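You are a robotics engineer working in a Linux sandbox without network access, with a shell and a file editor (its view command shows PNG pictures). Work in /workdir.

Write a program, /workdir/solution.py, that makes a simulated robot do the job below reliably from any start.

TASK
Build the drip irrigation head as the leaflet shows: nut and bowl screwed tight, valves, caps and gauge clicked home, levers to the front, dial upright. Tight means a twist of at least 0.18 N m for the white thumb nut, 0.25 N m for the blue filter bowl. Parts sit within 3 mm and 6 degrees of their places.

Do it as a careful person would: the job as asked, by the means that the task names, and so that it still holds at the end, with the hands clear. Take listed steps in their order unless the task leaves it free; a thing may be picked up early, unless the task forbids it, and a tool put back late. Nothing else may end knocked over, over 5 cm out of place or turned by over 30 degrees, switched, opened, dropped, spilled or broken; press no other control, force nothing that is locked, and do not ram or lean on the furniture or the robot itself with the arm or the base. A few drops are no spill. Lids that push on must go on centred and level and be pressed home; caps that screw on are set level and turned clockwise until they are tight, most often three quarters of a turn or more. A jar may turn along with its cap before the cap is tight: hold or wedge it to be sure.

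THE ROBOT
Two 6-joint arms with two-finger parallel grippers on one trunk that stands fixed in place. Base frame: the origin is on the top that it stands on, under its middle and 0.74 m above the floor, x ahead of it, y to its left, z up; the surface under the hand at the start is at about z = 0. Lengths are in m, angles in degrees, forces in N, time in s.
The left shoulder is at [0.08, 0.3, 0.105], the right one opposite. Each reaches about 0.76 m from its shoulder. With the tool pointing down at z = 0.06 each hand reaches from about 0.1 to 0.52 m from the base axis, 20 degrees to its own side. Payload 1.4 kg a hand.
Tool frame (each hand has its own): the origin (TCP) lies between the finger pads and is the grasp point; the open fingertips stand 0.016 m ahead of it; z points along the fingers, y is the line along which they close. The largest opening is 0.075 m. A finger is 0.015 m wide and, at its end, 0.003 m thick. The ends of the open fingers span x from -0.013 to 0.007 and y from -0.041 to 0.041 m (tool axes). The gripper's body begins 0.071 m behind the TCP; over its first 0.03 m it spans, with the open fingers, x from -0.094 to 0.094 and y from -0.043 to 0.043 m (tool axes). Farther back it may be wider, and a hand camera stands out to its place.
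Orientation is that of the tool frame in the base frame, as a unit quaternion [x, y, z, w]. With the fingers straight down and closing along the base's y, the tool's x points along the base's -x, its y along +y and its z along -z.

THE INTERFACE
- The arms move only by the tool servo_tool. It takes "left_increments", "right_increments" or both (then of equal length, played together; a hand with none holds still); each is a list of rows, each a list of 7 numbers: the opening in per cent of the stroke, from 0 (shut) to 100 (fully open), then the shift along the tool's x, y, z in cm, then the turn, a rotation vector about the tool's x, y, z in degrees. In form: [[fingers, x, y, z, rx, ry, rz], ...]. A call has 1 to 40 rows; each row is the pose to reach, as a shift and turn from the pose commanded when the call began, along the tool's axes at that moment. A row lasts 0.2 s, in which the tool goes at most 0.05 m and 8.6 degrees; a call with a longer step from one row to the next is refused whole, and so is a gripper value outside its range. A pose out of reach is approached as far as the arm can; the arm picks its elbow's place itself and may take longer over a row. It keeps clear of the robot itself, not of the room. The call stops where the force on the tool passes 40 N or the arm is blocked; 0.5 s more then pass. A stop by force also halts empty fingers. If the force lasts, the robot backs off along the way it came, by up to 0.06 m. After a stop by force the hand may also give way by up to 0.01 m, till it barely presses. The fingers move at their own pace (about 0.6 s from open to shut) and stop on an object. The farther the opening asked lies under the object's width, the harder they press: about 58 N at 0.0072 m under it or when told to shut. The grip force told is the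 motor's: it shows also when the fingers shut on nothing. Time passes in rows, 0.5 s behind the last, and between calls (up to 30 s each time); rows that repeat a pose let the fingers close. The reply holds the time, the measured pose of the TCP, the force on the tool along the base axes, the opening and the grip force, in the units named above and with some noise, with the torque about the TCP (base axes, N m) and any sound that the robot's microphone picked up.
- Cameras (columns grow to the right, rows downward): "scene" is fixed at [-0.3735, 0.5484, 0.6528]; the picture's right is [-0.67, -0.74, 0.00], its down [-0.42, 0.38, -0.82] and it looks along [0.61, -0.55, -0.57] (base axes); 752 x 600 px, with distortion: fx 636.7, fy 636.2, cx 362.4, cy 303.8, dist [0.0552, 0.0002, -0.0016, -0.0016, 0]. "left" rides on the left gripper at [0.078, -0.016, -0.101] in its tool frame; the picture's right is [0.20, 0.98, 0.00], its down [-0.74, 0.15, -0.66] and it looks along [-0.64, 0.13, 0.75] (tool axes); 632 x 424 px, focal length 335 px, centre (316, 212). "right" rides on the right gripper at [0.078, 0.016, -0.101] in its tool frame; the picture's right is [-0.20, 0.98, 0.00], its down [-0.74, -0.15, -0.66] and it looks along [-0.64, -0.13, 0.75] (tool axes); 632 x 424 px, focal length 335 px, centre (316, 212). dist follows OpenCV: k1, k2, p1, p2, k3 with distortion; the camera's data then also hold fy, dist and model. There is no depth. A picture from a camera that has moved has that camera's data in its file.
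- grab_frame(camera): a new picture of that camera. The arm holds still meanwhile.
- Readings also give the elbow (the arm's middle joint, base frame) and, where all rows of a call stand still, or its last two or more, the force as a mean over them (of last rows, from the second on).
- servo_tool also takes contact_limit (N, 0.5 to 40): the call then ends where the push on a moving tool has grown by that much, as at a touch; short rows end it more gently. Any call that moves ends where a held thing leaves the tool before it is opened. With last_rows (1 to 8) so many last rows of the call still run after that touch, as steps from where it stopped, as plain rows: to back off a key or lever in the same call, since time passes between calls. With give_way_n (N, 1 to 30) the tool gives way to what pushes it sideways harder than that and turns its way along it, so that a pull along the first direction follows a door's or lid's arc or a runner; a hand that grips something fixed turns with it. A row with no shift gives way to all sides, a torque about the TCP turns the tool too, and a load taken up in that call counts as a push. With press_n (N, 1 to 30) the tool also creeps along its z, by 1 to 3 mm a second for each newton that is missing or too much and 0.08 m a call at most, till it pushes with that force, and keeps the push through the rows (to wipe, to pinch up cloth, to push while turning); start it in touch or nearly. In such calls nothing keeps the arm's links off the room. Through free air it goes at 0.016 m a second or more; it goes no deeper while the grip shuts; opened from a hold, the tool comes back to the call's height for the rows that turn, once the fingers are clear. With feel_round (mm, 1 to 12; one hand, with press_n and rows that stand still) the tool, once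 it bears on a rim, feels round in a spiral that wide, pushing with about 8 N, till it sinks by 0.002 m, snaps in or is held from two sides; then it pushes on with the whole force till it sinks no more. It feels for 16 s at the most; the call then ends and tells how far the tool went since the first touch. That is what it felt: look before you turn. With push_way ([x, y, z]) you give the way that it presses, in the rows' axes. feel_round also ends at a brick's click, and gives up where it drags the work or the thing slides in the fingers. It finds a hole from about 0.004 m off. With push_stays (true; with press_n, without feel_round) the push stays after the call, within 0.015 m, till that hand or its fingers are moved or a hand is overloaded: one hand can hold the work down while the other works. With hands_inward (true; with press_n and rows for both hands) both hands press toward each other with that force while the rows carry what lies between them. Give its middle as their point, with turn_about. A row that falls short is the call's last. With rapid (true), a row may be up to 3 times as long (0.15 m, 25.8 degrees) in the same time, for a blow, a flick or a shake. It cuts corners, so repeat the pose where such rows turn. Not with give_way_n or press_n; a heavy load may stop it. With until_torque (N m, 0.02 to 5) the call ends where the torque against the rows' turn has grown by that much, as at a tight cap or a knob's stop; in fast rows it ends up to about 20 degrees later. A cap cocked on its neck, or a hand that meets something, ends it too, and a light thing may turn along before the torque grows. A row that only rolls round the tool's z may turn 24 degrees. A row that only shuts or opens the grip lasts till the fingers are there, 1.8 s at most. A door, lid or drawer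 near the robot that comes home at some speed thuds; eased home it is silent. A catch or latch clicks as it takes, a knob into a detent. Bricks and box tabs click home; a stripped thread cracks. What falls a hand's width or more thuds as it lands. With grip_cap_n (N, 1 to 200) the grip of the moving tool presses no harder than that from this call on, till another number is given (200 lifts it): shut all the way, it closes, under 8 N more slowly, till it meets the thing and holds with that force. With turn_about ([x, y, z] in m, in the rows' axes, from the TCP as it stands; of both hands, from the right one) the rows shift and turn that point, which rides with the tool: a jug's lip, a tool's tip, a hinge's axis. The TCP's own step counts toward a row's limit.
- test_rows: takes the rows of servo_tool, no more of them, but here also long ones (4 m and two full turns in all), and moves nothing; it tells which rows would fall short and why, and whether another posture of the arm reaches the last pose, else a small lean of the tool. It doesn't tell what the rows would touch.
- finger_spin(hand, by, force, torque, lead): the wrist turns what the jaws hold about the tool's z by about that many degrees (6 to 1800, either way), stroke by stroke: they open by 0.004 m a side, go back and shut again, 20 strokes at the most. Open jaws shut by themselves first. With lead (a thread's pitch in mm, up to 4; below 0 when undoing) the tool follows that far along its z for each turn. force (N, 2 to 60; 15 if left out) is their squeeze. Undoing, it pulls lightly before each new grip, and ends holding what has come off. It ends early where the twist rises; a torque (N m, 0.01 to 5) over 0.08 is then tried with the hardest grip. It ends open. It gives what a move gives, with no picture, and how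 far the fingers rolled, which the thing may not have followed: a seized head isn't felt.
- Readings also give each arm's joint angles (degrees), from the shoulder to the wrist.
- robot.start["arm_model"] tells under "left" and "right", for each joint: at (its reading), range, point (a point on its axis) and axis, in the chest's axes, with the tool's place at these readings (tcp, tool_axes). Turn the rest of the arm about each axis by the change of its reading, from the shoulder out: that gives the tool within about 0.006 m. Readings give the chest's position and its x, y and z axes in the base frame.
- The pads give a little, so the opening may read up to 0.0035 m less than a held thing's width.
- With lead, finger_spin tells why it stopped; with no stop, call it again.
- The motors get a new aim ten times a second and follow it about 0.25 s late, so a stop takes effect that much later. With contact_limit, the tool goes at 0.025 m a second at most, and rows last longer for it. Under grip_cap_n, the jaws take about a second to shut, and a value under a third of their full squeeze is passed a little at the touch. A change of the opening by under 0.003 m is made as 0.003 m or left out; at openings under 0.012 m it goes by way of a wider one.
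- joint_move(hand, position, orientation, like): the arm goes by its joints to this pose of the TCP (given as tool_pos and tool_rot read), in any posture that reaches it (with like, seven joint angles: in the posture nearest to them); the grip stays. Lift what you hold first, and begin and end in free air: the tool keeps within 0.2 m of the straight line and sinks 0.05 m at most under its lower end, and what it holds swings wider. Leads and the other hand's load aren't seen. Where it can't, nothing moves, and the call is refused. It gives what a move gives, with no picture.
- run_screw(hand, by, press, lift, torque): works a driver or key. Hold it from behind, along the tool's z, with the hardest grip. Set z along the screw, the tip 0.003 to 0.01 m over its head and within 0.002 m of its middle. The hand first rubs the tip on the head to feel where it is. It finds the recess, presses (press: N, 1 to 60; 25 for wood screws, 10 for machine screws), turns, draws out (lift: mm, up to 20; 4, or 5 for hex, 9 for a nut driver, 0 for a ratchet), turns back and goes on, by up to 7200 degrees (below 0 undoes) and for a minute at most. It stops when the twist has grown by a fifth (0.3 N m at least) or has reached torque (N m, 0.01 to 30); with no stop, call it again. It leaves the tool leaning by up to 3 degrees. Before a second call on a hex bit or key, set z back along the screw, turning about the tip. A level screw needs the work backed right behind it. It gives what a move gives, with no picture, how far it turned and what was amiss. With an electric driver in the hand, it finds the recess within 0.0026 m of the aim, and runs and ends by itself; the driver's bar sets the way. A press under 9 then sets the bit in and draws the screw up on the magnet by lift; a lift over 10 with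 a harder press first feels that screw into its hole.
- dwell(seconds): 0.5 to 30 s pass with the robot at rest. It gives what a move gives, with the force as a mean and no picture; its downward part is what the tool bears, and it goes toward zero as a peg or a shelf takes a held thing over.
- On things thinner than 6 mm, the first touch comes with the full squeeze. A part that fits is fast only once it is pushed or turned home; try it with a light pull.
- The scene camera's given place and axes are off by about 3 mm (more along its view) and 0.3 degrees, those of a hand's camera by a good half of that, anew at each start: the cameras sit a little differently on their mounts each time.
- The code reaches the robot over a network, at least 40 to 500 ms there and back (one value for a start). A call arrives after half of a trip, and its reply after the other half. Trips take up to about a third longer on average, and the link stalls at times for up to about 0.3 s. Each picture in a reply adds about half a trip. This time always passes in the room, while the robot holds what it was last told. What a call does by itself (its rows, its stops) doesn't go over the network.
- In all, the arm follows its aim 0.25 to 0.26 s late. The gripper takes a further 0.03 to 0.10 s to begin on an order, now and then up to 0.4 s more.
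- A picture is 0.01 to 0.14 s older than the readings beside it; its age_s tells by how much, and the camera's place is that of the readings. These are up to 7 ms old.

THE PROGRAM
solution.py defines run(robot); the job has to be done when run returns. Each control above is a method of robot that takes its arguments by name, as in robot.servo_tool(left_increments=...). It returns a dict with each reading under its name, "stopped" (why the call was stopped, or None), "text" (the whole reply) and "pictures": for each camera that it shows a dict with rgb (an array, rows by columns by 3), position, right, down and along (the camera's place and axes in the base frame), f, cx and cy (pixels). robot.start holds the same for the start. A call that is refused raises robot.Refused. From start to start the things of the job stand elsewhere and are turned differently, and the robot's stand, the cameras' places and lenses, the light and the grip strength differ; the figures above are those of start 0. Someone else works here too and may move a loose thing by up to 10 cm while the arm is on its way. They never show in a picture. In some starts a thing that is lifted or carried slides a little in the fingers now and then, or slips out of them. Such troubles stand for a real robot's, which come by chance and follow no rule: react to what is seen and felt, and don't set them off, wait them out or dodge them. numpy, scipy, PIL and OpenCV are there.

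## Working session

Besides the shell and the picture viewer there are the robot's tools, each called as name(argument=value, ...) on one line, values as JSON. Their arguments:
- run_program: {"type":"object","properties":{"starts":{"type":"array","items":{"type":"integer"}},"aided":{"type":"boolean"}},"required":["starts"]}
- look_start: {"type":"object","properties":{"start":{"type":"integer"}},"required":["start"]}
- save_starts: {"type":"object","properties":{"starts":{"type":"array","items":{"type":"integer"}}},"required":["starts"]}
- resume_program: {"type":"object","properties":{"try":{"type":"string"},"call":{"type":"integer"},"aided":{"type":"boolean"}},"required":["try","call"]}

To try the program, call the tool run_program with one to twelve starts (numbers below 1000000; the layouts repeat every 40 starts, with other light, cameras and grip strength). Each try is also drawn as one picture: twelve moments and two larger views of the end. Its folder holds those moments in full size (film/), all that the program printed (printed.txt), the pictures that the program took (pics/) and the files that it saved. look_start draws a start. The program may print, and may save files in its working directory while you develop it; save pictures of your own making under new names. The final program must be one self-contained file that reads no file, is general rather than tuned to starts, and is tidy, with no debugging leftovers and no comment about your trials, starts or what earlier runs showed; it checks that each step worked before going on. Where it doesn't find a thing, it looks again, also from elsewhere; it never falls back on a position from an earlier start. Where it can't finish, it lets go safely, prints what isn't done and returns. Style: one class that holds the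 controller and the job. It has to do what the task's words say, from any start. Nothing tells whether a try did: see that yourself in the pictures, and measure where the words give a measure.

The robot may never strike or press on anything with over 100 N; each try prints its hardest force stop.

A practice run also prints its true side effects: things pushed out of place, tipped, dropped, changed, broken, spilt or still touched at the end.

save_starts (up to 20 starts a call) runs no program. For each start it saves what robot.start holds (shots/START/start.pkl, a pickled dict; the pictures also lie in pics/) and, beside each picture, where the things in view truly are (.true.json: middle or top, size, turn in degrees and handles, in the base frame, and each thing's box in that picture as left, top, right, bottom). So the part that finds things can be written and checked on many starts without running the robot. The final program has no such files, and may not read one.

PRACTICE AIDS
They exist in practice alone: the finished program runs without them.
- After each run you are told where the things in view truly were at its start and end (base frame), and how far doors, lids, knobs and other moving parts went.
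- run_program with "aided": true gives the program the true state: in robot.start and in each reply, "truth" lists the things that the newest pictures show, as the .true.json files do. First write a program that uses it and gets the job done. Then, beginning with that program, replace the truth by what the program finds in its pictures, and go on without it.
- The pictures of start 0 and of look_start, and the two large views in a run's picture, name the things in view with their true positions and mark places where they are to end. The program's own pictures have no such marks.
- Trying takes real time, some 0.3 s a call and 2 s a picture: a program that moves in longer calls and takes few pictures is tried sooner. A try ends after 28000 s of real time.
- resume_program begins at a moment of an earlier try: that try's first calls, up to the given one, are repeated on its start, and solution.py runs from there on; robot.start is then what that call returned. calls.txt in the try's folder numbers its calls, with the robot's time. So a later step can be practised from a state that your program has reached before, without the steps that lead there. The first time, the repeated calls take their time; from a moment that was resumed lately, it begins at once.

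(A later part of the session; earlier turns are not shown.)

```bash
cd /workdir && wc -l src/* && cat src/30_arm*
```

```text
   103 src/00_head.py
   190 src/10_models.py
   278 src/20_vision.py
    73 src/25_find.py
   247 src/26_parts.py
   242 src/30_arm.py
   568 src/40_job.py
   159 src/50_plan.py
   434 src/60_do.py
     4 src/90_run.py
  2298 total


# ---------------------------------------------------------------- the arms

JOINT_AXES = (2, 1, 1, 1, 0, 2)
LINKS = np.array([[20, 0, 0], [0, 0, 264], [-60, 0, 245], [0, 0, 74], [0, 0, 0], [44, 0, 166.3]]) * MM
LOWEST = np.array([-120, -80, 14, -87, -85, -117]) * DEG
HIGHEST = np.array([120, 110, 172, 87, 85, 117]) * DEG
EASY_RANGE = np.array([[-116, -42, 35, -83, -81, -113], [116, 106, 168, 83, 81, 113]]) * DEG
STIFFNESS = np.array([80, 80, 80, 10, 10, 10.0])
FRICTION = np.array([0.35, 0.9, 0.85, 0.65, 0.6, 0.55]) * DEG
RUN_UP = np.array([0.6, 1.0, 1.0, 1.0, 0.8, 0.8]) * DEG
BACKLASH = 0.15 * DEG
FLEX = 0.3 * MM
STROKE = 0.075
PADS = np.array([0, 0, 8]) * MM
TIPS = np.array([0, 0, 13.3]) * MM
FINGERTIP_BALLS = 18
SPINS = np.arange(0, 360, 15) * DEG
SEEK = np.vstack([np.zeros((2, 3)), 0.002 * heading(np.arange(5) * 144 * DEG)])
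UNITS = np.r_[[MM] * 3, [DEG] * 3]  # dev

# How far the truth may lie from the readings: the joints' zeros, sag, play and scale, then the places of
# the arm's foot and of its camera. What they leave unexplained changes from posture to posture.
ERROR_SPREAD = np.r_[np.array([1.2, 1.5, 1.5, 2.5, 2.5, 3]) * DEG, np.array([0.01, 0.1, 0.1, 0.4, 0.4, 0.4]) * DEG,
                     np.full(6, 0.15 * DEG), np.full(6, 0.002), np.array([8, 8, 4]) * MM, np.array([0.7, 0.7, 1]) * DEG,
                     np.full(3, 1.7 * MM), np.full(3, 0.2 * DEG)]
UNEXPLAINED = spread([0.5 * MM] * 3, [0.12 * DEG] * 3)


def forward(base, q):
    """Tool poses for the joint angles, with a point on each joint's axis and its direction."""
    point, axes, points, ways = np.broadcast_to(base, q.shape[:-1] + (3,)), np.eye(3), [], []
    for joint, axis in enumerate(JOINT_AXES):
        axes = axes @ about(axis, q[..., joint])
        points.append(point)
        ways.append(axes[..., axis])
        point = point + axes @ LINKS[joint]
    return pose(point, axes), np.stack(points, -2), np.stack(ways, -2)


def backward(base, tool):
    """Joint angles for tool poses, elbow up. A pose out of reach gives a stretched arm."""
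    axes = tool[..., :3, :3]
    wrist = tool[..., :3, 3] - axes @ LINKS[5] - base
    yaw = np.arctan2(wrist[..., 1], wrist[..., 0])
    local = about(2, -yaw) @ axes
    pitch = np.arctan2(local[..., 0, 2], local[..., 2, 2]) % (2 * np.pi)
    out = length(wrist[..., :2]) - LINKS[0, 0] - LINKS[3, 2] * np.sin(pitch)
    up = wrist[..., 2] - LINKS[3, 2] * np.cos(pitch)
    upper, fore = length(LINKS[1:3])
    bend = np.arccos(np.clip((out ** 2 + up ** 2 - upper ** 2 - fore ** 2) / (2 * upper * fore), -1, 1))
    shoulder = np.arctan2(out, up) - np.arctan2(fore * np.sin(bend), upper + fore * np.cos(bend))
    elbow = bend - np.arctan2(LINKS[2, 0], LINKS[2, 2])
    return np.stack([yaw, shoulder, elbow, pitch - shoulder - elbow, -np.arcsin(np.clip(local[..., 1, 2], -1, 1)),
                     np.arctan2(local[..., 1, 0], local[..., 1, 1])], -1)


def jacobian(base, q, pivot=None):
    """Twist about the pivot, or about the tool, that a turn of each joint makes."""
    tool, points, ways = forward(base, q)
    pivot = tool[..., :3, 3] if pivot is None else pivot
    return np.swapaxes(np.concatenate([np.cross(ways, pivot[..., None, :] - points), ways], -1), -1, -2)


def raised(q, angle):
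    """The posture with the shoulder turned up by that angle, and no joint near the end of its range."""
    return np.clip(q - angle * np.eye(6)[1], *EASY_RANGE)


def parked_posture(arm, swing=55 * DEG):
    return np.array([swing * arm.side, -20 * DEG, 100 * DEG, 70 * DEG, 0, 0])


def room_in_joints(q):
    """Angle that is left to the nearest end of a joint's range."""
    return np.minimum(q - LOWEST, HIGHEST - q).min(-1) - np.maximum(35 * DEG - q[..., 2], 0)


def error_causes(q, play):
    """What each joint's error grows with: nothing, its load, its last way of turning and its angle."""
    tool, points, ways = forward(np.zeros(3), q)
    centres = np.stack([points[..., 1, :], points[..., 1:3, :].mean(-2), points[..., 2:4, :].mean(-2),
                        points[..., 3, :], points[..., 4, :], points[..., 5, :] + 0.07 * tool[..., :3, 2]], -2)
    masses = np.array([0, 1.5, 1.0, 0.45, 0.4, 0.7])[:, None]
    beyond = np.cumsum((masses * centres)[..., ::-1, :], -2)[..., ::-1, :] - np.cumsum(masses[::-1], 0)[::-1] * points
    load = (np.cross(beyond, -9.81 * Z) * ways).sum(-1)
    return np.stack([np.ones_like(q), load, play + 0 * q, q - np.array([0, 30, 90, 50, 0, 0]) * DEG], -2)


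def true_angles(errors, q, play):
    return q + (errors[:24].reshape(4, 6) * error_causes(q, play)).sum(-2)


def camera_model(arm, q, play, pivot):
    """Camera poses by the arm's error model, and the twist about the pivot that each error adds."""
    angles = true_angles(arm.errors, q, play)
    tool = motion(arm.base, arm.errors[24:30]) @ forward(arm.base, angles)[0]
    camera = tool @ nudged(arm.mount, arm.errors[30:])
    by_joint = jacobian(arm.base, angles, pivot)[..., None, :] * error_causes(q, play)[..., None, :, :]
    slopes = [by_joint.reshape(q.shape[:-1] + (6, 24))]
    for origin, axes in ((arm.base, np.eye(3) + 0 * tool[..., :3, :3]), (camera[..., :3, 3], tool[..., :3, :3])):
        swing = np.cross(axes, (pivot - origin)[..., None], axis=-2)
        slopes += [np.concatenate([axes, 0 * axes], -2), np.concatenate([swing, axes], -2)]
    return camera, np.concatenate(slopes, -1)


def calibrate(arm):
    """Fits the arm's error model to all that its camera has seen of the fixtures."""
    q, play, pivot, guess, information, pull = (np.array(column) for column in zip(*arm.sightings))
    blur = np.linalg.inv(np.eye(6) + information @ UNEXPLAINED)
    weight, prior = blur @ information, np.diag(ERROR_SPREAD ** -2.0)
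    for _ in range(3):
        camera, slopes = camera_model(arm, q, play, pivot)
        drift = twist_between(pose(pivot), camera @ inverse(guess) @ pose(pivot))
        left = pull - np.einsum("nij,nj->ni", information, drift)
        force = np.einsum("nij,nj->ni", blur, left)
        strain = np.einsum("ni,nij,nj->n", force, np.linalg.pinv(weight, 1e-9), force)
        trust = 1 / (1 + strain / 30) if len(q) > 3 else np.ones(len(q))
        trust[-1] = max(trust[-1], 0.3)
        arm.doubt = np.linalg.inv(prior + np.einsum("n,nia,nij,njb->ab", trust, slopes, weight, slopes, optimize=True))
        step = arm.doubt @ (np.einsum("n,nia,ni->a", trust, slopes, force) - prior @ arm.errors)
        arm.errors = arm.errors + step
    rest = np.linalg.solve(information[-1] + np.linalg.inv(UNEXPLAINED), left[-1] - information[-1] @ slopes[-1] @ step)
    arm.local = SimpleNamespace(q=q[-1], pivot=pivot[-1], twist=rest)


def hand_balls(gap, side):
    """Balls (x, y, z and radius, in the tool frame) that cover the fingers, the gripper and its camera."""
    finger = [(x, y, z, r) for z, y, r, xs in ((12.5, 1.5, 1.5, (-5, 0, 5.5)), (5, 2, 2.5, (-10, -3, 4.5)),
                                              (-4, 3, 3.5, (-17, -7, 3.5)), (-18, 4.5, 5, (-26, -12, 2)),
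                                              (-34, 7.5, 8, (-36, -18, -1)), (-52, 11, 11.5, (-48, -26, -4)))
              for x in xs]
    balls = [(x, sign * (y + gap / 2 / MM), z, r) for x, y, z, r in finger for sign in (-1, 1)]
    balls += [(x, y, -82, 16) for x in (-79, -47, -14) for y in (-28, 0, 28)]
    balls += [(-95, y, -68, 10) for y in (-36, -12, 12, 36)]
    balls += [(-44, 0, z, 36) for z in (-110, -140)]
    balls += [(80, -16 * side, -104, 21), (48, -11 * side, -108, 12), (20, -6 * side, -108, 12)]
    return np.array(balls) * MM


def link_balls(points):
    """Centres and radii of balls that cover the arm from its upper link to its wrist."""
    shares = ((1, 0.7, 42), (2, 0, 52), (2, 0.33, 45), (2, 0.66, 40), (3, 0, 46), (4, 0, 58))
    centres = [points[..., k, :] + share * (points[..., k + 1, :] - points[..., k, :]) for k, share, _ in shares]
    return np.stack(centres, -2), np.array([radius for _, _, radius in shares]) * MM


def guard_room(arm, other, q, gap):
    """How far the postures lie from those that the robot refuses, as it keeps clear of itself in a coarse way."""
    tools, points, _ = forward(arm.base, q)
    half = gap / 2 / MM
    hand = [(x, sign * y, z, r) for x, y, z, r in ((-8, half - 2.5, -14, 43), (-3, half + 14.5, -61, 39), (-58, 33, -64, 58))
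            for sign in (-1, 1)]
    hand = np.array(hand + [(83, -19 * arm.side, -116, 40)]) * MM
    centres = np.concatenate([apply(tools, hand[:, :3]), points[:, 3:5], points[:, 2:4].mean(1, keepdims=True)], 1)
    feet = joined(*[placed(block((-13, 13), (-83, 83), (-50, 50), "black"), pose(one.base * [1, 1, 0])) for one in (arm, other)])
    parked = forward(other.base, parked_posture(other))[1]
    room = np.min([distance_to(feet, centres.reshape(-1, 3), 0.13).reshape(len(q), -1),
                   distance_to_line(0 * Z, 0.03 * Z, centres) - 0.027,
                   distance_to_line(0.07 * Z, 0.75 * Z - 0.3 * X, centres) - 0.012,
                   distance_to_line(parked[1], parked[2], centres) - 0.032,
                   distance_to_line(parked[2], parked[4], centres) - 0.08], 0) - np.r_[hand[:, 3], 0.06, 0.079, 0.06]
    own = distance_to_line(points[:, 1], points[:, 2], centres[:, :len(hand)]) - 0.021 - hand[:, 3]
    wrist_out = ((points[:, 4] - arm.base) * heading(q[:, 0])).sum(1)
    return np.min([room.min(1), own.min(1), wrist_out - 0.05], 0) - 0.002


def hull_planes(points):
    planes = ConvexHull(np.array(points) * MM).equations
    return planes[np.unique(planes.round(4), axis=0, return_index=True)[1]]


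def hand_screens(tool, gap):
    """The fingers and their carriage as convex sets of planes: what they hide from the hand's camera."""
    levels = ((17.5, (-8, 9), 4.5), (-12, (-31, 9), 9), (-55, (-62, 9), 26), (-72, (-62, 9), 28))
    screens = [hull_planes([(x, y, z) for x in (-95, 8) for y in (-75, 75) for z in (-61, -92)])]
    for sign in (-1, 1):
        for section in (levels[:2], levels[1:]):
            screens.append(hull_planes([(x, sign * (gap / 2 / MM + y), z)
                                        for z, xs, thick in section for x in xs for y in (-1.5, thick)]))
    return [planes @ inverse(tool) for planes in screens]


def load_balls(kind, grasp):
    heights = np.arange(0.003, kind.height, 0.015)
    radius = kind.shape["half"][:, :2].max()
    return np.c_[apply(grasp, np.outer(heights, Z)), np.full(len(heights), max(radius, 0.014))]


def grasps_of(kind):
    """Tool poses in the part's frame, by their turn about its axis and their tilt, and what speaks against each.

    The fingers close across the part's axis, or on the ends of a short part. The ring is taken by its wall,
    with either finger inside.
    """
    if kind is RING:
        sides = pose(np.outer([1, -1], 0.026 * Y) - TIPS)
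        return pose(0.004 * Z, about(2, SPINS) @ about(1, np.pi))[:, None] @ sides, np.zeros((len(SPINS), 2))
    spin, tilt = lattice(SPINS, np.arange(-175, 181, 5) * DEG).T
    beyond = 0.0015 + 0.006 * np.abs(np.cos(tilt)) + 0.007 * np.abs(np.sin(tilt))
    height = np.where(np.cos(tilt) >= 0, np.maximum(kind.grip, kind.free[0] + beyond),
                      np.minimum(kind.grip, kind.free[1] - beyond))
    tools = pose(np.outer(height, Z), about(2, spin) @ about(1, np.pi - tilt)) @ pose(-PADS)
    balls = hand_balls(kind.width + 0.008, 0)
    room = distance_to(kind.shape, apply(tools, balls[:, :3]).reshape(-1, 3)).reshape(len(tools), -1) - balls[:, 3]
    costs = np.where(room.min(1) > 0, 2 * np.maximum(1 - room.min(1) / 0.003, 0), np.inf)
    costs += 1.5 * kind.lever * (1 - np.cos(spin))
    tools, costs = tools.reshape(len(SPINS), -1, 4, 4), costs.reshape(len(SPINS), -1)
    if kind.height > 0.04:
        return tools, costs
    endwise = pose(kind.middle, about(2, SPINS)[:, None] @ about(0, np.array([-90, 90]) * DEG)) @ pose(-PADS)
    return np.concatenate([tools, endwise], 1), np.c_[costs, np.full((len(SPINS), 2), 3.0)]


def span_of(kind, grasp):
    """How thick the part is between the fingers."""
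    return kind.height if abs(grasp[2, 1]) > 0.7 and kind is not RING else kind.width


def opening_for(kind, grasp):
    return 0.022 if kind is RING else min(span_of(kind, grasp) + 0.014, STROKE)


def centred(kind, held):
    """A part's pose in the tool frame once the closing fingers have lined it up."""
    if kind is RING:
        return shifted(held, (np.sign(held[1, 3]) * 0.0265 - held[1, 3]) * Y)
    axis = held[:3, 2]
    endwise = abs(axis[1]) > 0.7
    aligned = unit(axis * ([0, 1, 0] if endwise else [1, 0, 1]))
    pinched = held[:3, 3] + axis * (kind.height / 2 if endwise else (PADS - held[:3, 3]) @ axis)
    return motion(pinched, np.r_[-pinched[1] * Y, np.cross(axis, aligned)]) @ held


def make_place(kind, p, rims=(), final=False, pushed=False, drop=0.0):
    """Where a part can rest, with the heights of the rims that it passes on its way there and the turns it may not have."""
    fits = np.array([lowest_point(placed(kind.shape, p @ pose(axes=about(2, spin)))) > -0.002 for spin in SPINS])
    if final and kind.turns:
        fits = np.arange(len(SPINS)) % (len(SPINS) // kind.turns) == 0
    return SimpleNamespace(kind=kind, pose=shifted(p, drop * Z), rims=list(rims), final=final, pushed=pushed,
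                           barred=np.where(fits, 0.5 * drop / MM, np.inf), rise=max([0.02] + [rim + 0.008 - p[2, 3] for rim in rims]))
```

```bash
cd /workdir && cat src/40_job*
```

```text
# ---------------------------------------------------------------- the controller and the job

class Trouble(Exception):
    """A step that did not work."""


class Assembler:
    """Drives both arms, keeps a picture of the bench and works through the leaflet."""

    def __init__(self, robot):
        self.robot = robot
        self.random = np.random.default_rng(1)
        self.arms = [self.make_arm("left", 1), self.make_arm("right", -1)]
        self.bench = None
        self.leaflet = joined()
        self.seats = []
        self.parts = []
        self.grasps = {kind.name: grasps_of(kind) for kind in KINDS}
        self.busy = self.arms[0]
        self.last_seen = None
        self.trying = None
        self.failed = []
        self.places_used = []
        self.snaps = 0
        self.read(robot.start)
        for arm in self.arms:
            arm.aim, arm.home = arm.q.copy(), arm.q.copy()

    # ------------------------------------------------------------ readings and the arms' true places

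    def make_arm(self, name, side):
        start = self.robot.start
        shoulder = np.array(start["arm_model"][name]["point"])
        base = np.array(start["chest position"]) + np.r_[shoulder[0, :2], shoulder[1, 2]]
        tool = pose(start[name + "_tool_pos"], Rotation.from_quat(start[name + "_tool_rot"]).as_matrix())
        view = make_view(start["pictures"][name])
        view.screens = hand_screens(tool, STROKE)
        view.window = cv2.erode(np.uint8(~hidden_by(view, joined())), np.ones((41, 41)), borderValue=0)
        return SimpleNamespace(
            name=name, side=side, base=base, mount=inverse(tool) @ view.pose, first_view=view,
            errors=np.zeros(len(ERROR_SPREAD)), doubt=spread(ERROR_SPREAD), sightings=[], local=None,
            q=None, aim=None, home=None, lags=np.outer([-1, 1], FRICTION), way=np.zeros(6), play=np.zeros(6),
            astray=False, gap=STROKE, opening=STROKE, load=None)

    def read(self, reply):
        """Takes in the readings; the tool's pose refines the coarser joint angles."""
        weights = np.r_[[1 / (0.1 * MM)] * 3, [1 / (0.06 * DEG)] * 3]
        for arm in self.arms:
            angles = np.delete(reply[arm.name + "_joint angles"], 2) - np.array([0, 0, 0, 0, 90, 0])
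            q = angles * DEG * [-arm.side, 1, 1, 1, -arm.side, -arm.side]
            tool = pose(reply[arm.name + "_tool_pos"], Rotation.from_quat(reply[arm.name + "_tool_rot"]).as_matrix())
            slopes = weights[:, None] * jacobian(arm.base, q)
            miss = weights * twist_between(forward(arm.base, q)[0], tool)
            q = q + np.linalg.solve(slopes.T @ slopes + np.eye(6) / (0.035 * DEG) ** 2, slopes.T @ miss)
            if arm.q is not None:
                arm.play = np.clip(arm.play + (q - arm.q) / BACKLASH, -1, 1)
            arm.q, arm.gap = q, reply[arm.name + "_finger_gap"]
            arm.force = np.array(reply[arm.name + "_ft_force"])  # dev
            arm.push, arm.twist = reply[arm.name + "_ft_force"][2], reply[arm.name + "_wrist_torque"][2]
        self.snaps += "snap" in str(reply.get("heard"))
        self.truth = reply.get("truth")  # dev
        return reply

    def versus(self, kind, p):  # dev
        return versus(self, kind, p)  # dev
  # dev
    @staticmethod
    def correction(arm, q):
        """The change of frame from the plain model to the truth, with what the last picture has added."""
        stand = motion(arm.base, arm.errors[24:30])
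        if arm.local is None:
            return stand
        away = length((np.reshape(q, (-1, 6))[0] - arm.local.q) * [1.5, 1.5, 1.5, 1, 1, 1])
        return motion(arm.local.pivot, arm.local.twist * np.exp(-(away / 0.9) ** 2)) @ stand

    def tool_of(self, arm, q=None):
        """Where the tool truly is, now or at those joint readings."""
        q = arm.q if q is None else q
        return self.correction(arm, q) @ forward(arm.base, true_angles(arm.errors, q, arm.play))[0]

    def angles_for(self, arm, tools):
        """The joint readings at which the tool truly is at those poses."""
        q = backward(arm.base, tools)
        for _ in range(2):
            plain = backward(arm.base, inverse(self.correction(arm, q)) @ tools)
            q = plain - (true_angles(arm.errors, q, arm.play) - q)
        return q

    # ------------------------------------------------------------ room to move

    def other(self, arm):
        return self.arms[arm is self.arms[0]]

    def frame(self):
        """The robot's mast and the feet of its arms. They stand as far off as the hands are in their first posture."""
        shift = np.mean([self.tool_of(arm, arm.home) - forward(arm.base, arm.home)[0] for arm in self.arms], 0)[:3, 3]
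        feet = [placed(ARM_FOOT, pose(arm.base * [1, 1, 0])) for arm in self.arms]
        return placed(joined(MAST, *feet), pose(shift * [1, 1, 0]))

    @staticmethod
    def arm_solids(arm, q):
        """The arm's links and then its hand."""
        stand = motion(arm.base, arm.errors[24:30])
        tool, points, _ = forward(arm.base, true_angles(arm.errors, q, arm.play))
        links = [beam(points[k] - 0.04 * unit(points[k + 1] - points[k]),
                      points[k + 1] + 0.04 * unit(points[k + 1] - points[k]), radius)
                 for k, radius in ((1, 52), (2, 60), (3, 62))]
        return placed(joined(*links, placed(HAND, tool)), stand)

    def fixed_solids(self):
        fitted = [placed(part.kind.shape, part.pose) for part in self.parts if part.fitted]
        return joined(placed(FIXTURES, self.bench), *fitted)

    def loose_parts(self, kind=None):
        return [part for part in self.parts if not part.fitted and (kind is None or part.kind is kind)]

    def loose_solids(self, but=None):
        return joined(*[placed(part.kind.shape, part.pose) for part in self.loose_parts() if part is not but])

    def obstacles(self, arm, but=None, parked=False):
        """All that the arm has to keep clear of, with the other arm where it is or as it is when parked."""
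        other = self.other(arm)
        things = joined() if self.bench is None else joined(self.fixed_solids(), self.loose_solids(but), self.leaflet)
        return joined(things, self.frame(), self.arm_solids(other, parked_posture(other) if parked else other.q))

    def rooms(self, arm, q, solids, gap, load=None, floor=0.0):
        """Distance from each ball of the arm, in each of the postures, to the solids, the bench and itself.

        The last column holds the room that the robot's own guard leaves.
        """
        q = np.reshape(q, (-1, 6))
        tools, points, _ = forward(arm.base, true_angles(arm.errors, q, arm.play))
        stand = motion(arm.base, arm.errors[24:30])
        hand = hand_balls(gap, arm.side) if load is None else np.vstack([hand_balls(gap, arm.side), load])
        links, link_radii = link_balls(apply(stand, points))
        centres = np.concatenate([apply(stand @ tools, hand[:, :3]), links], 1)
        room = distance_to(solids, centres.reshape(-1, 3)).reshape(centres.shape[:2])
        room = np.minimum(room, centres[..., 2] - floor)
        upper = apply(stand, points[:, 1]), apply(stand, points[:, 2])
        room[:, :len(hand)] = np.minimum(room[:, :len(hand)], distance_to_line(*upper, centres[:, :len(hand)]) - 0.03)
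        return np.c_[room - np.r_[hand[:, 3], link_radii], guard_room(arm, self.other(arm), q, gap)]

    def route(self, arm, goal):
        """Postures that lead to the goal through free air, if possible high over all that stands on the bench."""
        solids = self.obstacles(arm)
        load = None if arm.load is None else load_balls(arm.load.kind, arm.load.grasp)
        gap = max(arm.gap, arm.opening)
        ends = np.array([arm.q, goal])
        end_room = self.rooms(arm, ends, solids, gap, load, 0.03).min(1)
        end_points = forward(arm.base, ends)[0][:, :3, 3]

        def shortfall(path):
            corners = np.array([arm.q] + path)
            steps = np.concatenate([np.linspace(a, b, 2 + int(np.abs(b - a).max() / (2.5 * DEG)))
                                    for a, b in zip(corners, corners[1:])])
            points = forward(arm.base, steps)[0][:, :3, 3]
            away = points[:, None] - end_points
            wanted = np.minimum((end_room - 0.002 + 0.2 * length(away)).min(1), 0.025)
            height = np.minimum((end_points[:, 2] - 0.015 + length(away[..., :2])).min(1), 0.17)
            return max((wanted - self.rooms(arm, steps, solids, gap, load, 0.03).min(1)).max(),
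                       0.02 * (height - points[:, 2]).max())

        paths = [[goal]] + [[raised(arm.q, a * DEG), raised(goal, b * DEG), goal] for a, b in
                            ((8, 8), (18, 18), (8, 25), (25, 8), (30, 30), (45, 45))]
        for _ in range(40):
            vias = [raised(q, self.random.uniform(0, 45) * DEG) + self.random.normal(0, 15 * DEG, 6) for q in ends]
            paths.append([*np.clip(vias, *EASY_RANGE), goal])
        least = np.inf, None
        for path in paths:
            missing = shortfall(path)
            if missing <= 0:
                return path
            least = min(least, (missing, path), key=lambda pair: pair[0])
        if least[0] > 0.01:
            raise Trouble("there is no free way for the %s arm" % arm.name)
        return least[1]

    # ------------------------------------------------------------ moving

    def order(self, control, **arguments):
        try:
            return self.read(getattr(self.robot, control)(**arguments))
        except self.robot.Refused as refusal:
            raise Trouble("the robot refused a move (%s)" % refusal) from refusal

    def drive(self, arm, aims, pace=1.0, hold=1, **options):
        """Plays joint aims as rows of the tool, and returns the last reply."""
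        steps, last = [], arm.aim
        for aim in np.clip(aims, LOWEST - 0.8 * DEG, HIGHEST + 0.8 * DEG):
            tools = forward(arm.base, np.linspace(last, aim, 9))[0]
            twists = twist_between(tools[:-1], tools[1:])
            rows = 8 * max(length(twists[:, :3]).max() / 0.044, length(twists[:, 3:]).max() / (8 * DEG))
            steps += list(np.linspace(last, aim, 2 + int(rows / pace))[1:])
            last = aim
        steps += [last] * hold
        for first in range(0, len(steps), 40):
            chunk = np.array(steps[first:first + 40])
            moves = inverse(forward(arm.base, arm.aim)[0]) @ forward(arm.base, chunk)[0]
            rows = np.c_[np.full(len(chunk), 100 * arm.opening / STROKE), moves[:, :3, 3] * 100,
                         turn_vector(moves[:, :3, :3]) / DEG]
            reply = self.order("servo_tool", **{arm.name + "_increments": rows.tolist()}, **options)
            arm.aim = chunk[-1]
            self.robot.note("aim", arm=arm.name, aim=arm.aim, q=arm.q, way=arm.way)  # dev
            if reply["stopped"] or reply.get("heard"): print("    !", reply["t"], reply["stopped"], reply.get("heard"), arm.force)  # dev
            short = "out of reach" in reply["text"]
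            if reply["stopped"] or short:
                arm.aim, arm.way, arm.astray = arm.q.copy(), np.zeros(6), not reply["stopped"]
            if arm.load is not None and arm.gap < min(0.4 * arm.load.gap, 0.006):
                name, arm.load, self.last_seen = arm.load.kind.name, None, self.tool_of(arm)[:3, 3] * [1, 1, 0]
                raise Trouble("the %s slipped out of the fingers" % name)
            if reply["stopped"]:
                break
            if short:
                self.failed += [self.trying] * 2 * (self.trying is not None)
                self.resume_control(arm, arm.q)
                raise Trouble("the %s arm fell short" % arm.name)
        return reply

    def follow(self, arm, path, pace=1.0, hold=1, touching=False, **options):
        """Goes through the postures, leading each joint by as much as its friction holds it back.

        A lead changes in a row of its own, except where the robot takes the way of a turn from the rows.
        """
        aims, start, last, lead, turned_at = [], arm.q, arm.q, arm.aim - arm.q, arm.q
        for q in path:
            moving = np.abs(q - last) > 0.03 * DEG
            way = np.where(moving, np.sign(q - last), arm.way)
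            turned_at = np.where(way != arm.way, last, turned_at)
            new_lead = np.where(moving, np.where(way > 0, arm.lags[1], arm.lags[0]), lead)
            if np.abs(q - last).max() < 15 * DEG and np.abs(new_lead - lead).max() > 0.4 * DEG and not options:
                aims.append(last + new_lead)
            aims.append(q + new_lead)
            last, lead, arm.way = q, new_lead, way
        reply = self.drive(arm, aims, pace, hold, **options)
        moved = (arm.q - turned_at) * arm.way
        arm.play = np.where(moved > 2 * BACKLASH, arm.way, arm.play)
        if not touching and not reply["stopped"]:
            lag = np.clip((arm.aim - arm.q) * arm.way, 0.2 * FRICTION, 2.6 * FRICTION) * arm.way
            running = moved > np.where(turned_at == start, 0.25, 3) * DEG
            for row, sign in enumerate((-1, 1)):
                learnt = (arm.way == sign) & (running | (np.abs(lag) > np.abs(arm.lags[row])))
                arm.lags[row] = np.where(learnt, lag, arm.lags[row])
        return reply

    def travel(self, arm, goal, opening=None):
        """Goes to that posture through free air. Fingers that are to open wider are first drawn clear."""
        if opening is not None:
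            gaps = np.arange(opening, arm.gap, -0.004)
            if any(self.rooms(arm, arm.q, self.obstacles(arm), gap).min() < 0.004 for gap in gaps):
                self.draw_back(arm)
            arm.opening = opening
        reply = self.follow(arm, self.route(arm, goal), hold=2)
        if reply["stopped"] or np.abs(arm.q - goal).max() > 6 * DEG:
            raise Trouble("the %s arm was held up on its way" % arm.name)
        if arm.astray:
            self.resume_control(arm, goal)

    def line_to(self, arm, goal, point, start=None):
        """Postures that take the tool's point straight to where the goal has it."""
        start = (self.tool_of(arm) if start is None else start) @ pose(point)
        twist = twist_between(start, goal @ pose(point))
        count = 1 + int(max(length(twist[:3]) / 0.012, length(twist[3:]) / (4 * DEG)))
        return [self.leaning(arm, nudged(start, twist * (k + 1) / count) @ pose(-point), point) for k in range(count)]

    def glide(self, arm, goal, point=PADS, pace=0.35, touching=False):
        reply = self.follow(arm, self.line_to(arm, goal, point), pace, 2, touching)
        if reply["stopped"] and not touching:
            raise Trouble("the %s hand ran into something" % arm.name)

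    def with_elbow_still(self, arm, q, point, place):
        """The posture near q that has the tool's point at that place.

        A joint at rest sticks and then jumps. With the elbow still, these jumps don't throw the tool aside.
        """
        q = q.copy()
        for _ in range(3):
< truncated lines 279-319 >
....T @ (-force * Z) / STIFFNESS
        return self.drive(arm, [rest + lead], 0.25, hold=2)

    def relax(self, arm, hold=1):
        """Takes all push off the tool."""
        self.drive(arm, [arm.q], hold=hold)
        arm.way = np.zeros(6)

    def leaning(self, arm, tool, point):
        """Joint readings that bring the point where that pose has it, with the tool leaning if it has to."""
        pivot = apply(tool, point)
        axis = np.cross(unit((pivot - arm.base) * [1, 1, 0]), Z)
        q = self.angles_for(arm, np.array([motion(pivot, np.r_[0, 0, 0, lean * DEG * axis]) @ tool
                                           for lean in range(0, 40, 2)]))
        return q[np.argmax(np.minimum(room_in_joints(q), 1.5 * DEG))]

    def drawn_back(self, arm, tool):
        """The tool's pose a hand's width up and back, from where its camera sees the place that it was at."""
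        aside = np.vstack([0 * Z] + [far * heading(SPINS[::3]) for far in (0.008, 0.016, 0.028)])
        tools = shifted(tool, 0.02 * Z + 0.038 * unit(Z - tool[:3, 2]) + aside)
        room = guard_room(arm, self.other(arm), self.angles_for(arm, tools), arm.opening)
        return tools[np.argmax(np.minimum(room, 0.008) - 0.2 * length(aside))]

    def set_fingers(self, arm, opening, rows=2, **options):
        arm.opening = float(np.clip(opening, 0, STROKE))
        return self.drive(arm, [arm.aim], hold=rows - 1, **options)

    def resume_control(self, arm, q):
        """Makes the aim of an arm that has fallen short known again, if the robot can take that posture by its joints."""
        goal = np.clip(q, LOWEST, HIGHEST)
        tool = forward(arm.base, goal)[0]
        with suppress(Trouble):
            self.order("joint_move", hand=arm.name, position=tool[:3, 3].tolist(),
                       orientation=Rotation.from_matrix(tool[:3, :3]).as_quat().tolist())
            arm.aim, arm.way, arm.astray = goal, np.zeros(6), False

    # ------------------------------------------------------------ looking

    def aim_view(self, arm, view, camera):
        view.pose = camera
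        view.screens = hand_screens(camera @ inverse(nudged(arm.mount, arm.errors[30:])), arm.gap)

    def look(self, arm):
        """A picture by the hand's camera, whose place is found from the fixtures that it shows."""
        reply = self.robot.grab_frame(camera=arm.name)
        self.truth = reply.get("truth")  # dev
        view = make_view(reply["pictures"][arm.name])
        arm.q = backward(arm.base, view.pose @ inverse(arm.mount))
        guess = self.tool_of(arm) @ nudged(arm.mount, arm.errors[30:])
        pivot = guess[:3, 3] + 0.15 * guess[:3, 2]
        slopes = camera_model(arm, arm.q, arm.play, pivot)[1]
        doubt = 2 * (slopes @ arm.doubt @ slopes.T + UNEXPLAINED)
        self.aim_view(arm, view, guess)
        shape = placed(self.fixed_solids(), pose(-pivot))
        view.robot = joined(self.frame(), self.arm_solids(arm, arm.q)[:1], self.arm_solids(self.other(arm), self.other(arm).q))
        others = joined(self.loose_solids(), view.robot, self.leaflet)
        if arm.load is not None:
            others = joined(others, placed(arm.load.kind.shape, self.tool_of(arm) @ arm.load.grasp))
        reach = 2.5 * view.f * (np.sqrt(np.trace(doubt[3:, 3:])) + np.sqrt(np.trace(doubt[:3, :3])) / 0.25) / 2
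        reach = int(np.clip(reach, 6, 66))
        fits = []
        for roll in (0, -3.5, 3.5) if reach > 30 else (0,):
            start = pose(pivot, turn(roll * DEG * guess[:3, 2]))
            fit = fit_model(view, shape, start, doubt, others, reach, (10, 6, 4, 2.5, 2) if reach > 12 else (4, 2.5, 2))
            fits.append((fit, start))
        fit, start = max(fits, key=lambda pair: pair[0].score)
        view.anchored = fit.score > 0.42 and fit.count > 60 and fit.surprise < 6
        if view.anchored:
            pull = -(fit.information + np.linalg.inv(doubt)) @ fit.drift
            arm.sightings.append((arm.q, arm.play, pivot, pose(pivot) @ inverse(start) @ guess, fit.information, pull))
            calibrate(arm)
            self.aim_view(arm, view, self.tool_of(arm) @ nudged(arm.mount, arm.errors[30:]))
        if not view.anchored or fit.surprise > 3.5: print("    look", arm.name, "score %.2f n %d reach %d surprise %.1f" % (fit.score, fit.count, reach, fit.surprise), "moved", (twist_between(pose(pivot), view.pose @ inverse(guess) @ pose(pivot)) / np.r_[[MM] * 3, [DEG] * 3]).round(1))  # dev
        self.robot.note("look", robot=view.robot, leaflet=self.leaflet, arm=arm.name, camera=view.pose, q=arm.q, play=arm.play, gap=arm.gap, bench=self.bench, tool=self.tool_of(arm), score=fit.score, anchored=view.anchored, sighting=arm.sightings[-1] if view.anchored else None, load=None if arm.load is None else (arm.load.kind.name, arm.load.grasp), parts=[(p.kind.name, p.pose, p.fitted) for p in self.parts])  # dev
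        return view

    def surroundings(self, view, but=None):
        """All that the view may show beside that part."""
        return joined(self.fixed_solids(), self.loose_solids(but), view.robot, self.leaflet)

    def viewpoints(self, arm, points):
        """Postures high over the bench, and which of the points the camera sees well from each."""
        q = self.random.uniform(np.array([-115, -35, 45, 35, -35, -110]) * DEG,
                                np.array([115, 45, 125, 86, 35, 110]) * DEG, (12000, 6))
        tools = forward(arm.base, q)[0]
        cameras = tools @ arm.mount
        keep = (tools[:, 2, 3] > 0.2) & (cameras[:, 2, 3] < 0.42) & (cameras[:, 2, 2] < -0.45)
        keep &= (arm.side * tools[:, 1, 3] > -0.05) & (np.abs(tools[:, 1, 3] - self.bench[1, 3]) < 0.7)
        q, cameras = q[keep], cameras[keep]
        keep = self.rooms(arm, q, self.obstacles(arm, parked=True), STROKE).min(1) > 0.03
        q, cameras = q[keep], cameras[keep]
        local = apply(inverse(cameras), points)
        view = arm.first_view
        seen = sample(view.window, project(view, apply(view.pose, local))) > 0
        return q, seen & (length(local) < 0.48) & (cameras[:, None, 2, 3] > 0.58 * length(local))

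    def visit(self, arm, q):
        """Looks from that posture, with open fingers and the other arm out of the way."""
        self.take_over(arm)
        self.travel(arm, q, STROKE)
        return self.look(arm)

    def look_at(self, arm, point):
        """Looks at the point from close by and aslant."""
        ways = about(2, SPINS)[:, None] @ about(1, np.array([180, 170, 160]) * DEG)
        q = self.angles_for(arm, (pose(point, ways) @ pose([0.04, 0, -0.12])).reshape(-1, 4, 4))
        cramped = (room_in_joints(q) < 3 * DEG) | (self.rooms(arm, q, self.obstacles(arm), STROKE).min(1) < 0.008)
        return self.visit(arm, q[np.argmin(length(q - arm.q) + 9 * cramped + self.random.uniform(0, 0.5, len(q)))])

    def take_over(self, arm):
        """Leaves the bench to this arm."""
        self.busy, other = arm, self.other(arm)
        if np.abs(other.q - parked_posture(other)).max() > 5 * DEG:
            self.travel(other, parked_posture(other))

    # ------------------------------------------------------------ getting its bearings

    def scene_view(self, reply):
        view = make_view(reply["pictures"]["scene"])
        view.robot = joined(self.frame(), *[self.arm_solids(arm, arm.q) for arm in self.arms])
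        return view

    def find_bench(self):
        """Finds the manifold, with the rack and the ring's stand, and the leaflet in the scene camera's pictures."""
        views = [self.scene_view(self.robot.start)]
        for arm in self.arms:
            self.follow(arm, [raised(arm.q, 15 * DEG)])
        seeds = [pose([0.26, y, 0]) for y in np.arange(-0.35, 0.36, 0.14)]
        doubt = spread([0.01, 0.01, 0.002], [0.3 * DEG, 0.3 * DEG, 2 * DEG])
        for swing in (55, 5, 95, 30):
            for arm in self.arms:
                self.travel(arm, parked_posture(arm, swing * DEG))
            views.append(self.scene_view(self.robot.grab_frame(camera="scene")))
            fits = [search_bench(view, FIXTURES, seeds, (0.12, 0.08), view.robot, doubt) for view in views[-2:]]
            fit = max(fits, key=lambda fit: fit.score * min(fit.count, 300))
            bench = pose(fit.pose[:3, 3] * [1, 1, 0], about(2, turn_vector(fit.pose[:3, :3])[2]))
            place, sure = find_leaflet(views, [hidden_by(view, view.robot) for view in views], fit.pose)
            print("bench %.2f %d leaflet %.2f" % (fit.score, fit.count, sure), place[:2, 3], turn_vector(place[:3, :3])[2] / DEG)  # dev
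            if fit.score > 0.5 and fit.count > 150:
                self.bench, self.leaflet = bench, placed(LEAFLET, bench @ inverse(fit.pose) @ place)
                if sure > 0.15:
                    break
        if self.bench is None:
            raise Trouble("the manifold was not found")
        self.robot.note("bench", bench=self.bench, leaflet=bench @ inverse(fit.pose) @ place, sure=sure)  # dev

    def find_errors(self, arm):
        """Looks at the fixtures from postures that lie far apart, which shows the arm's errors."""
        self.take_over(arm)
        marks = apply(self.bench, np.vstack([lattice([0], np.arange(-0.2, 0.31, 0.04), [0.03]), RACK_HOLES]))
        q, seen = self.viewpoints(arm, marks)
        apart = np.full(len(q), 1.3)
        for attempt in range(12):
            if len(arm.sightings) == 4:
                return
            if attempt in (4, 8) and len(arm.sightings) < 2:
                arm.errors, arm.doubt, arm.sightings, arm.local = 0 * arm.errors, spread(ERROR_SPREAD), [], None
            best = np.argmax(np.minimum(seen.sum(1), 9) / 9 + 0.5 * apart - 0.1 * length(q - arm.q))
            apart = np.minimum(apart, length(q - q[best]))
            self.visit(arm, q[best])
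        if len(arm.sightings) < 2:
            raise Trouble("the %s hand's camera does not make out the manifold" % arm.name)

    # ------------------------------------------------------------ finding the parts

    def search(self, found, near=None, looks=24):
        """Looks over the bench from ever new places, at first near the point given, until found() holds."""
        if found():
            return True
        spans = [np.arange(low, high, 0.025) for low, high in BENCH_TOP.T]
        points = apply(self.bench, lattice(*spans, [0.015]))
        points = points[distance_to(joined(self.leaflet, self.frame()), points) > 0.01]
        middle, span = (self.bench[:3, 3], 0.45) if near is None else (near, 0.12)
        worth = np.exp(-(length(points - middle) / span) ** 2) + 0.01
        options = [(arm, *self.viewpoints(arm, points)) for arm in self.arms]
        for _ in range(looks):
            merits = [seen @ worth / (3 + length(q - arm.q) + 2 * (arm is not self.busy)) for arm, q, seen in options]
            side = int(merits[1].max(initial=0) > merits[0].max(initial=0))
            (arm, q, seen), best = options[side], merits[side].argmax()
            view = self.visit(arm, q[best])
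            self.take_stock(view)
            worth[seen[best]] *= np.where(in_sight(view, points[seen[best]], joined(view.robot, self.fixed_solids())),
                                          0.03, 0.5)
            seen[best] = False
            if found():
                return True
        return False

    def stations(self, kind):
        """Poses off the bare bench at which a part of that kind may stand, and those that such parts were seen at."""
        stands = [*RING_ON_STAND, *RING_ON_NECK] if kind is RING else pose(RACK_HOLES) if kind.racked else []
        return ([self.bench @ stand for stand in stands] + [part.pose for part in self.loose_parts(kind)]
                + [place.pose for place in self.places_used if place.kind is kind])

    def note_part(self, view, part, fit):
        """Takes over what the fit says of a part; a turn that the view doesn't show stays as it was."""
        same = part.kind is fit.kind and angle_between(part.pose[:3, 2], fit.pose[:3, 2]) < 15 * DEG
        turned = read_turn(view, fit.kind, fit.pose)
        part.turn_known = turned is not None or same and part.turn_known
        part.pose = turned if turned is not None else turned_like(fit.pose, part.pose) if same else fit.pose
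        part.kind, part.quality = fit.kind, fit.quality

    def take_stock(self, view, near=None):
        """Brings the list of loose parts up to date with the view, all over or only round the point near."""
        def wanted(point):
            return near is None or length((point - near)[:2]) < 0.11

        def overlap(one, other):
            return distance_to(placed(one.kind.shape, one.pose), apply(other.pose, other.kind.middle[None]))[0] < 0.004

        known, unknown = self.fixed_solids(), joined(view.robot, self.leaflet)
        weigh_colours(view, self.bench, known, unknown)
        others, expected = joined(known, unknown), []
        for part in self.loose_parts():
            shape = placed(part.kind.shape, part.pose)
            outline = silhouette(view, shape, joined(others, self.loose_solids(but=part)))
            if outline.share > 0.45 and outline.whole > 0.65 and wanted(part.pose[:3, 3]):
                expected.append((part, bare_share(view, outline)))
            elif outline.whole > 0:
                mark_explained(view, shape)
        kinds = [kind for kind in KINDS if any(seat.kind is kind and not seat.done for seat in self.seats)]
        confirmed = []
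        for fit in find_parts(view, kinds, self.stations, others, wanted):
            part = next((part for part in self.loose_parts() if overlap(part, fit) or overlap(fit, part)), None)
            if part is None:
                part = SimpleNamespace(kind=None, pose=fit.pose, fitted=False, quality=0.0, turn_known=False)
                self.parts.append(part)
            if fit.quality * (1 if part.kind is fit.kind else 0.75) > part.quality:
                self.note_part(view, part, fit)
            confirmed.append(part)
        for part, bare in expected:
            if any(part is other for other in confirmed):
                continue
            fit = judge(view, part.kind, part.pose, joined(others, self.loose_solids(but=part)))
            if fit.score > 0.55 and fit.cover > 0.1:
                if fit.quality > part.quality:
                    self.note_part(view, part, fit)
            elif length(part.pose[:3, 3] - view.pose[:3, 3]) < 0.55:
                part.quality *= 0.6
                if bare > 0.6 or part.quality < 0.3:
                    self.forget(part)

    def forget(self, part):
        self.parts = [other for other in self.parts if other is not part]
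        self.last_seen = part.pose[:3, 3] * [1, 1, 0]

    def all_found(self):
        """Whether a part has been seen well for each seat that is still empty."""
        return all(sum(part.quality > 0.9 for part in self.loose_parts(kind))
                   >= sum(seat.kind is kind and not seat.done for seat in self.seats) for kind in KINDS)
```

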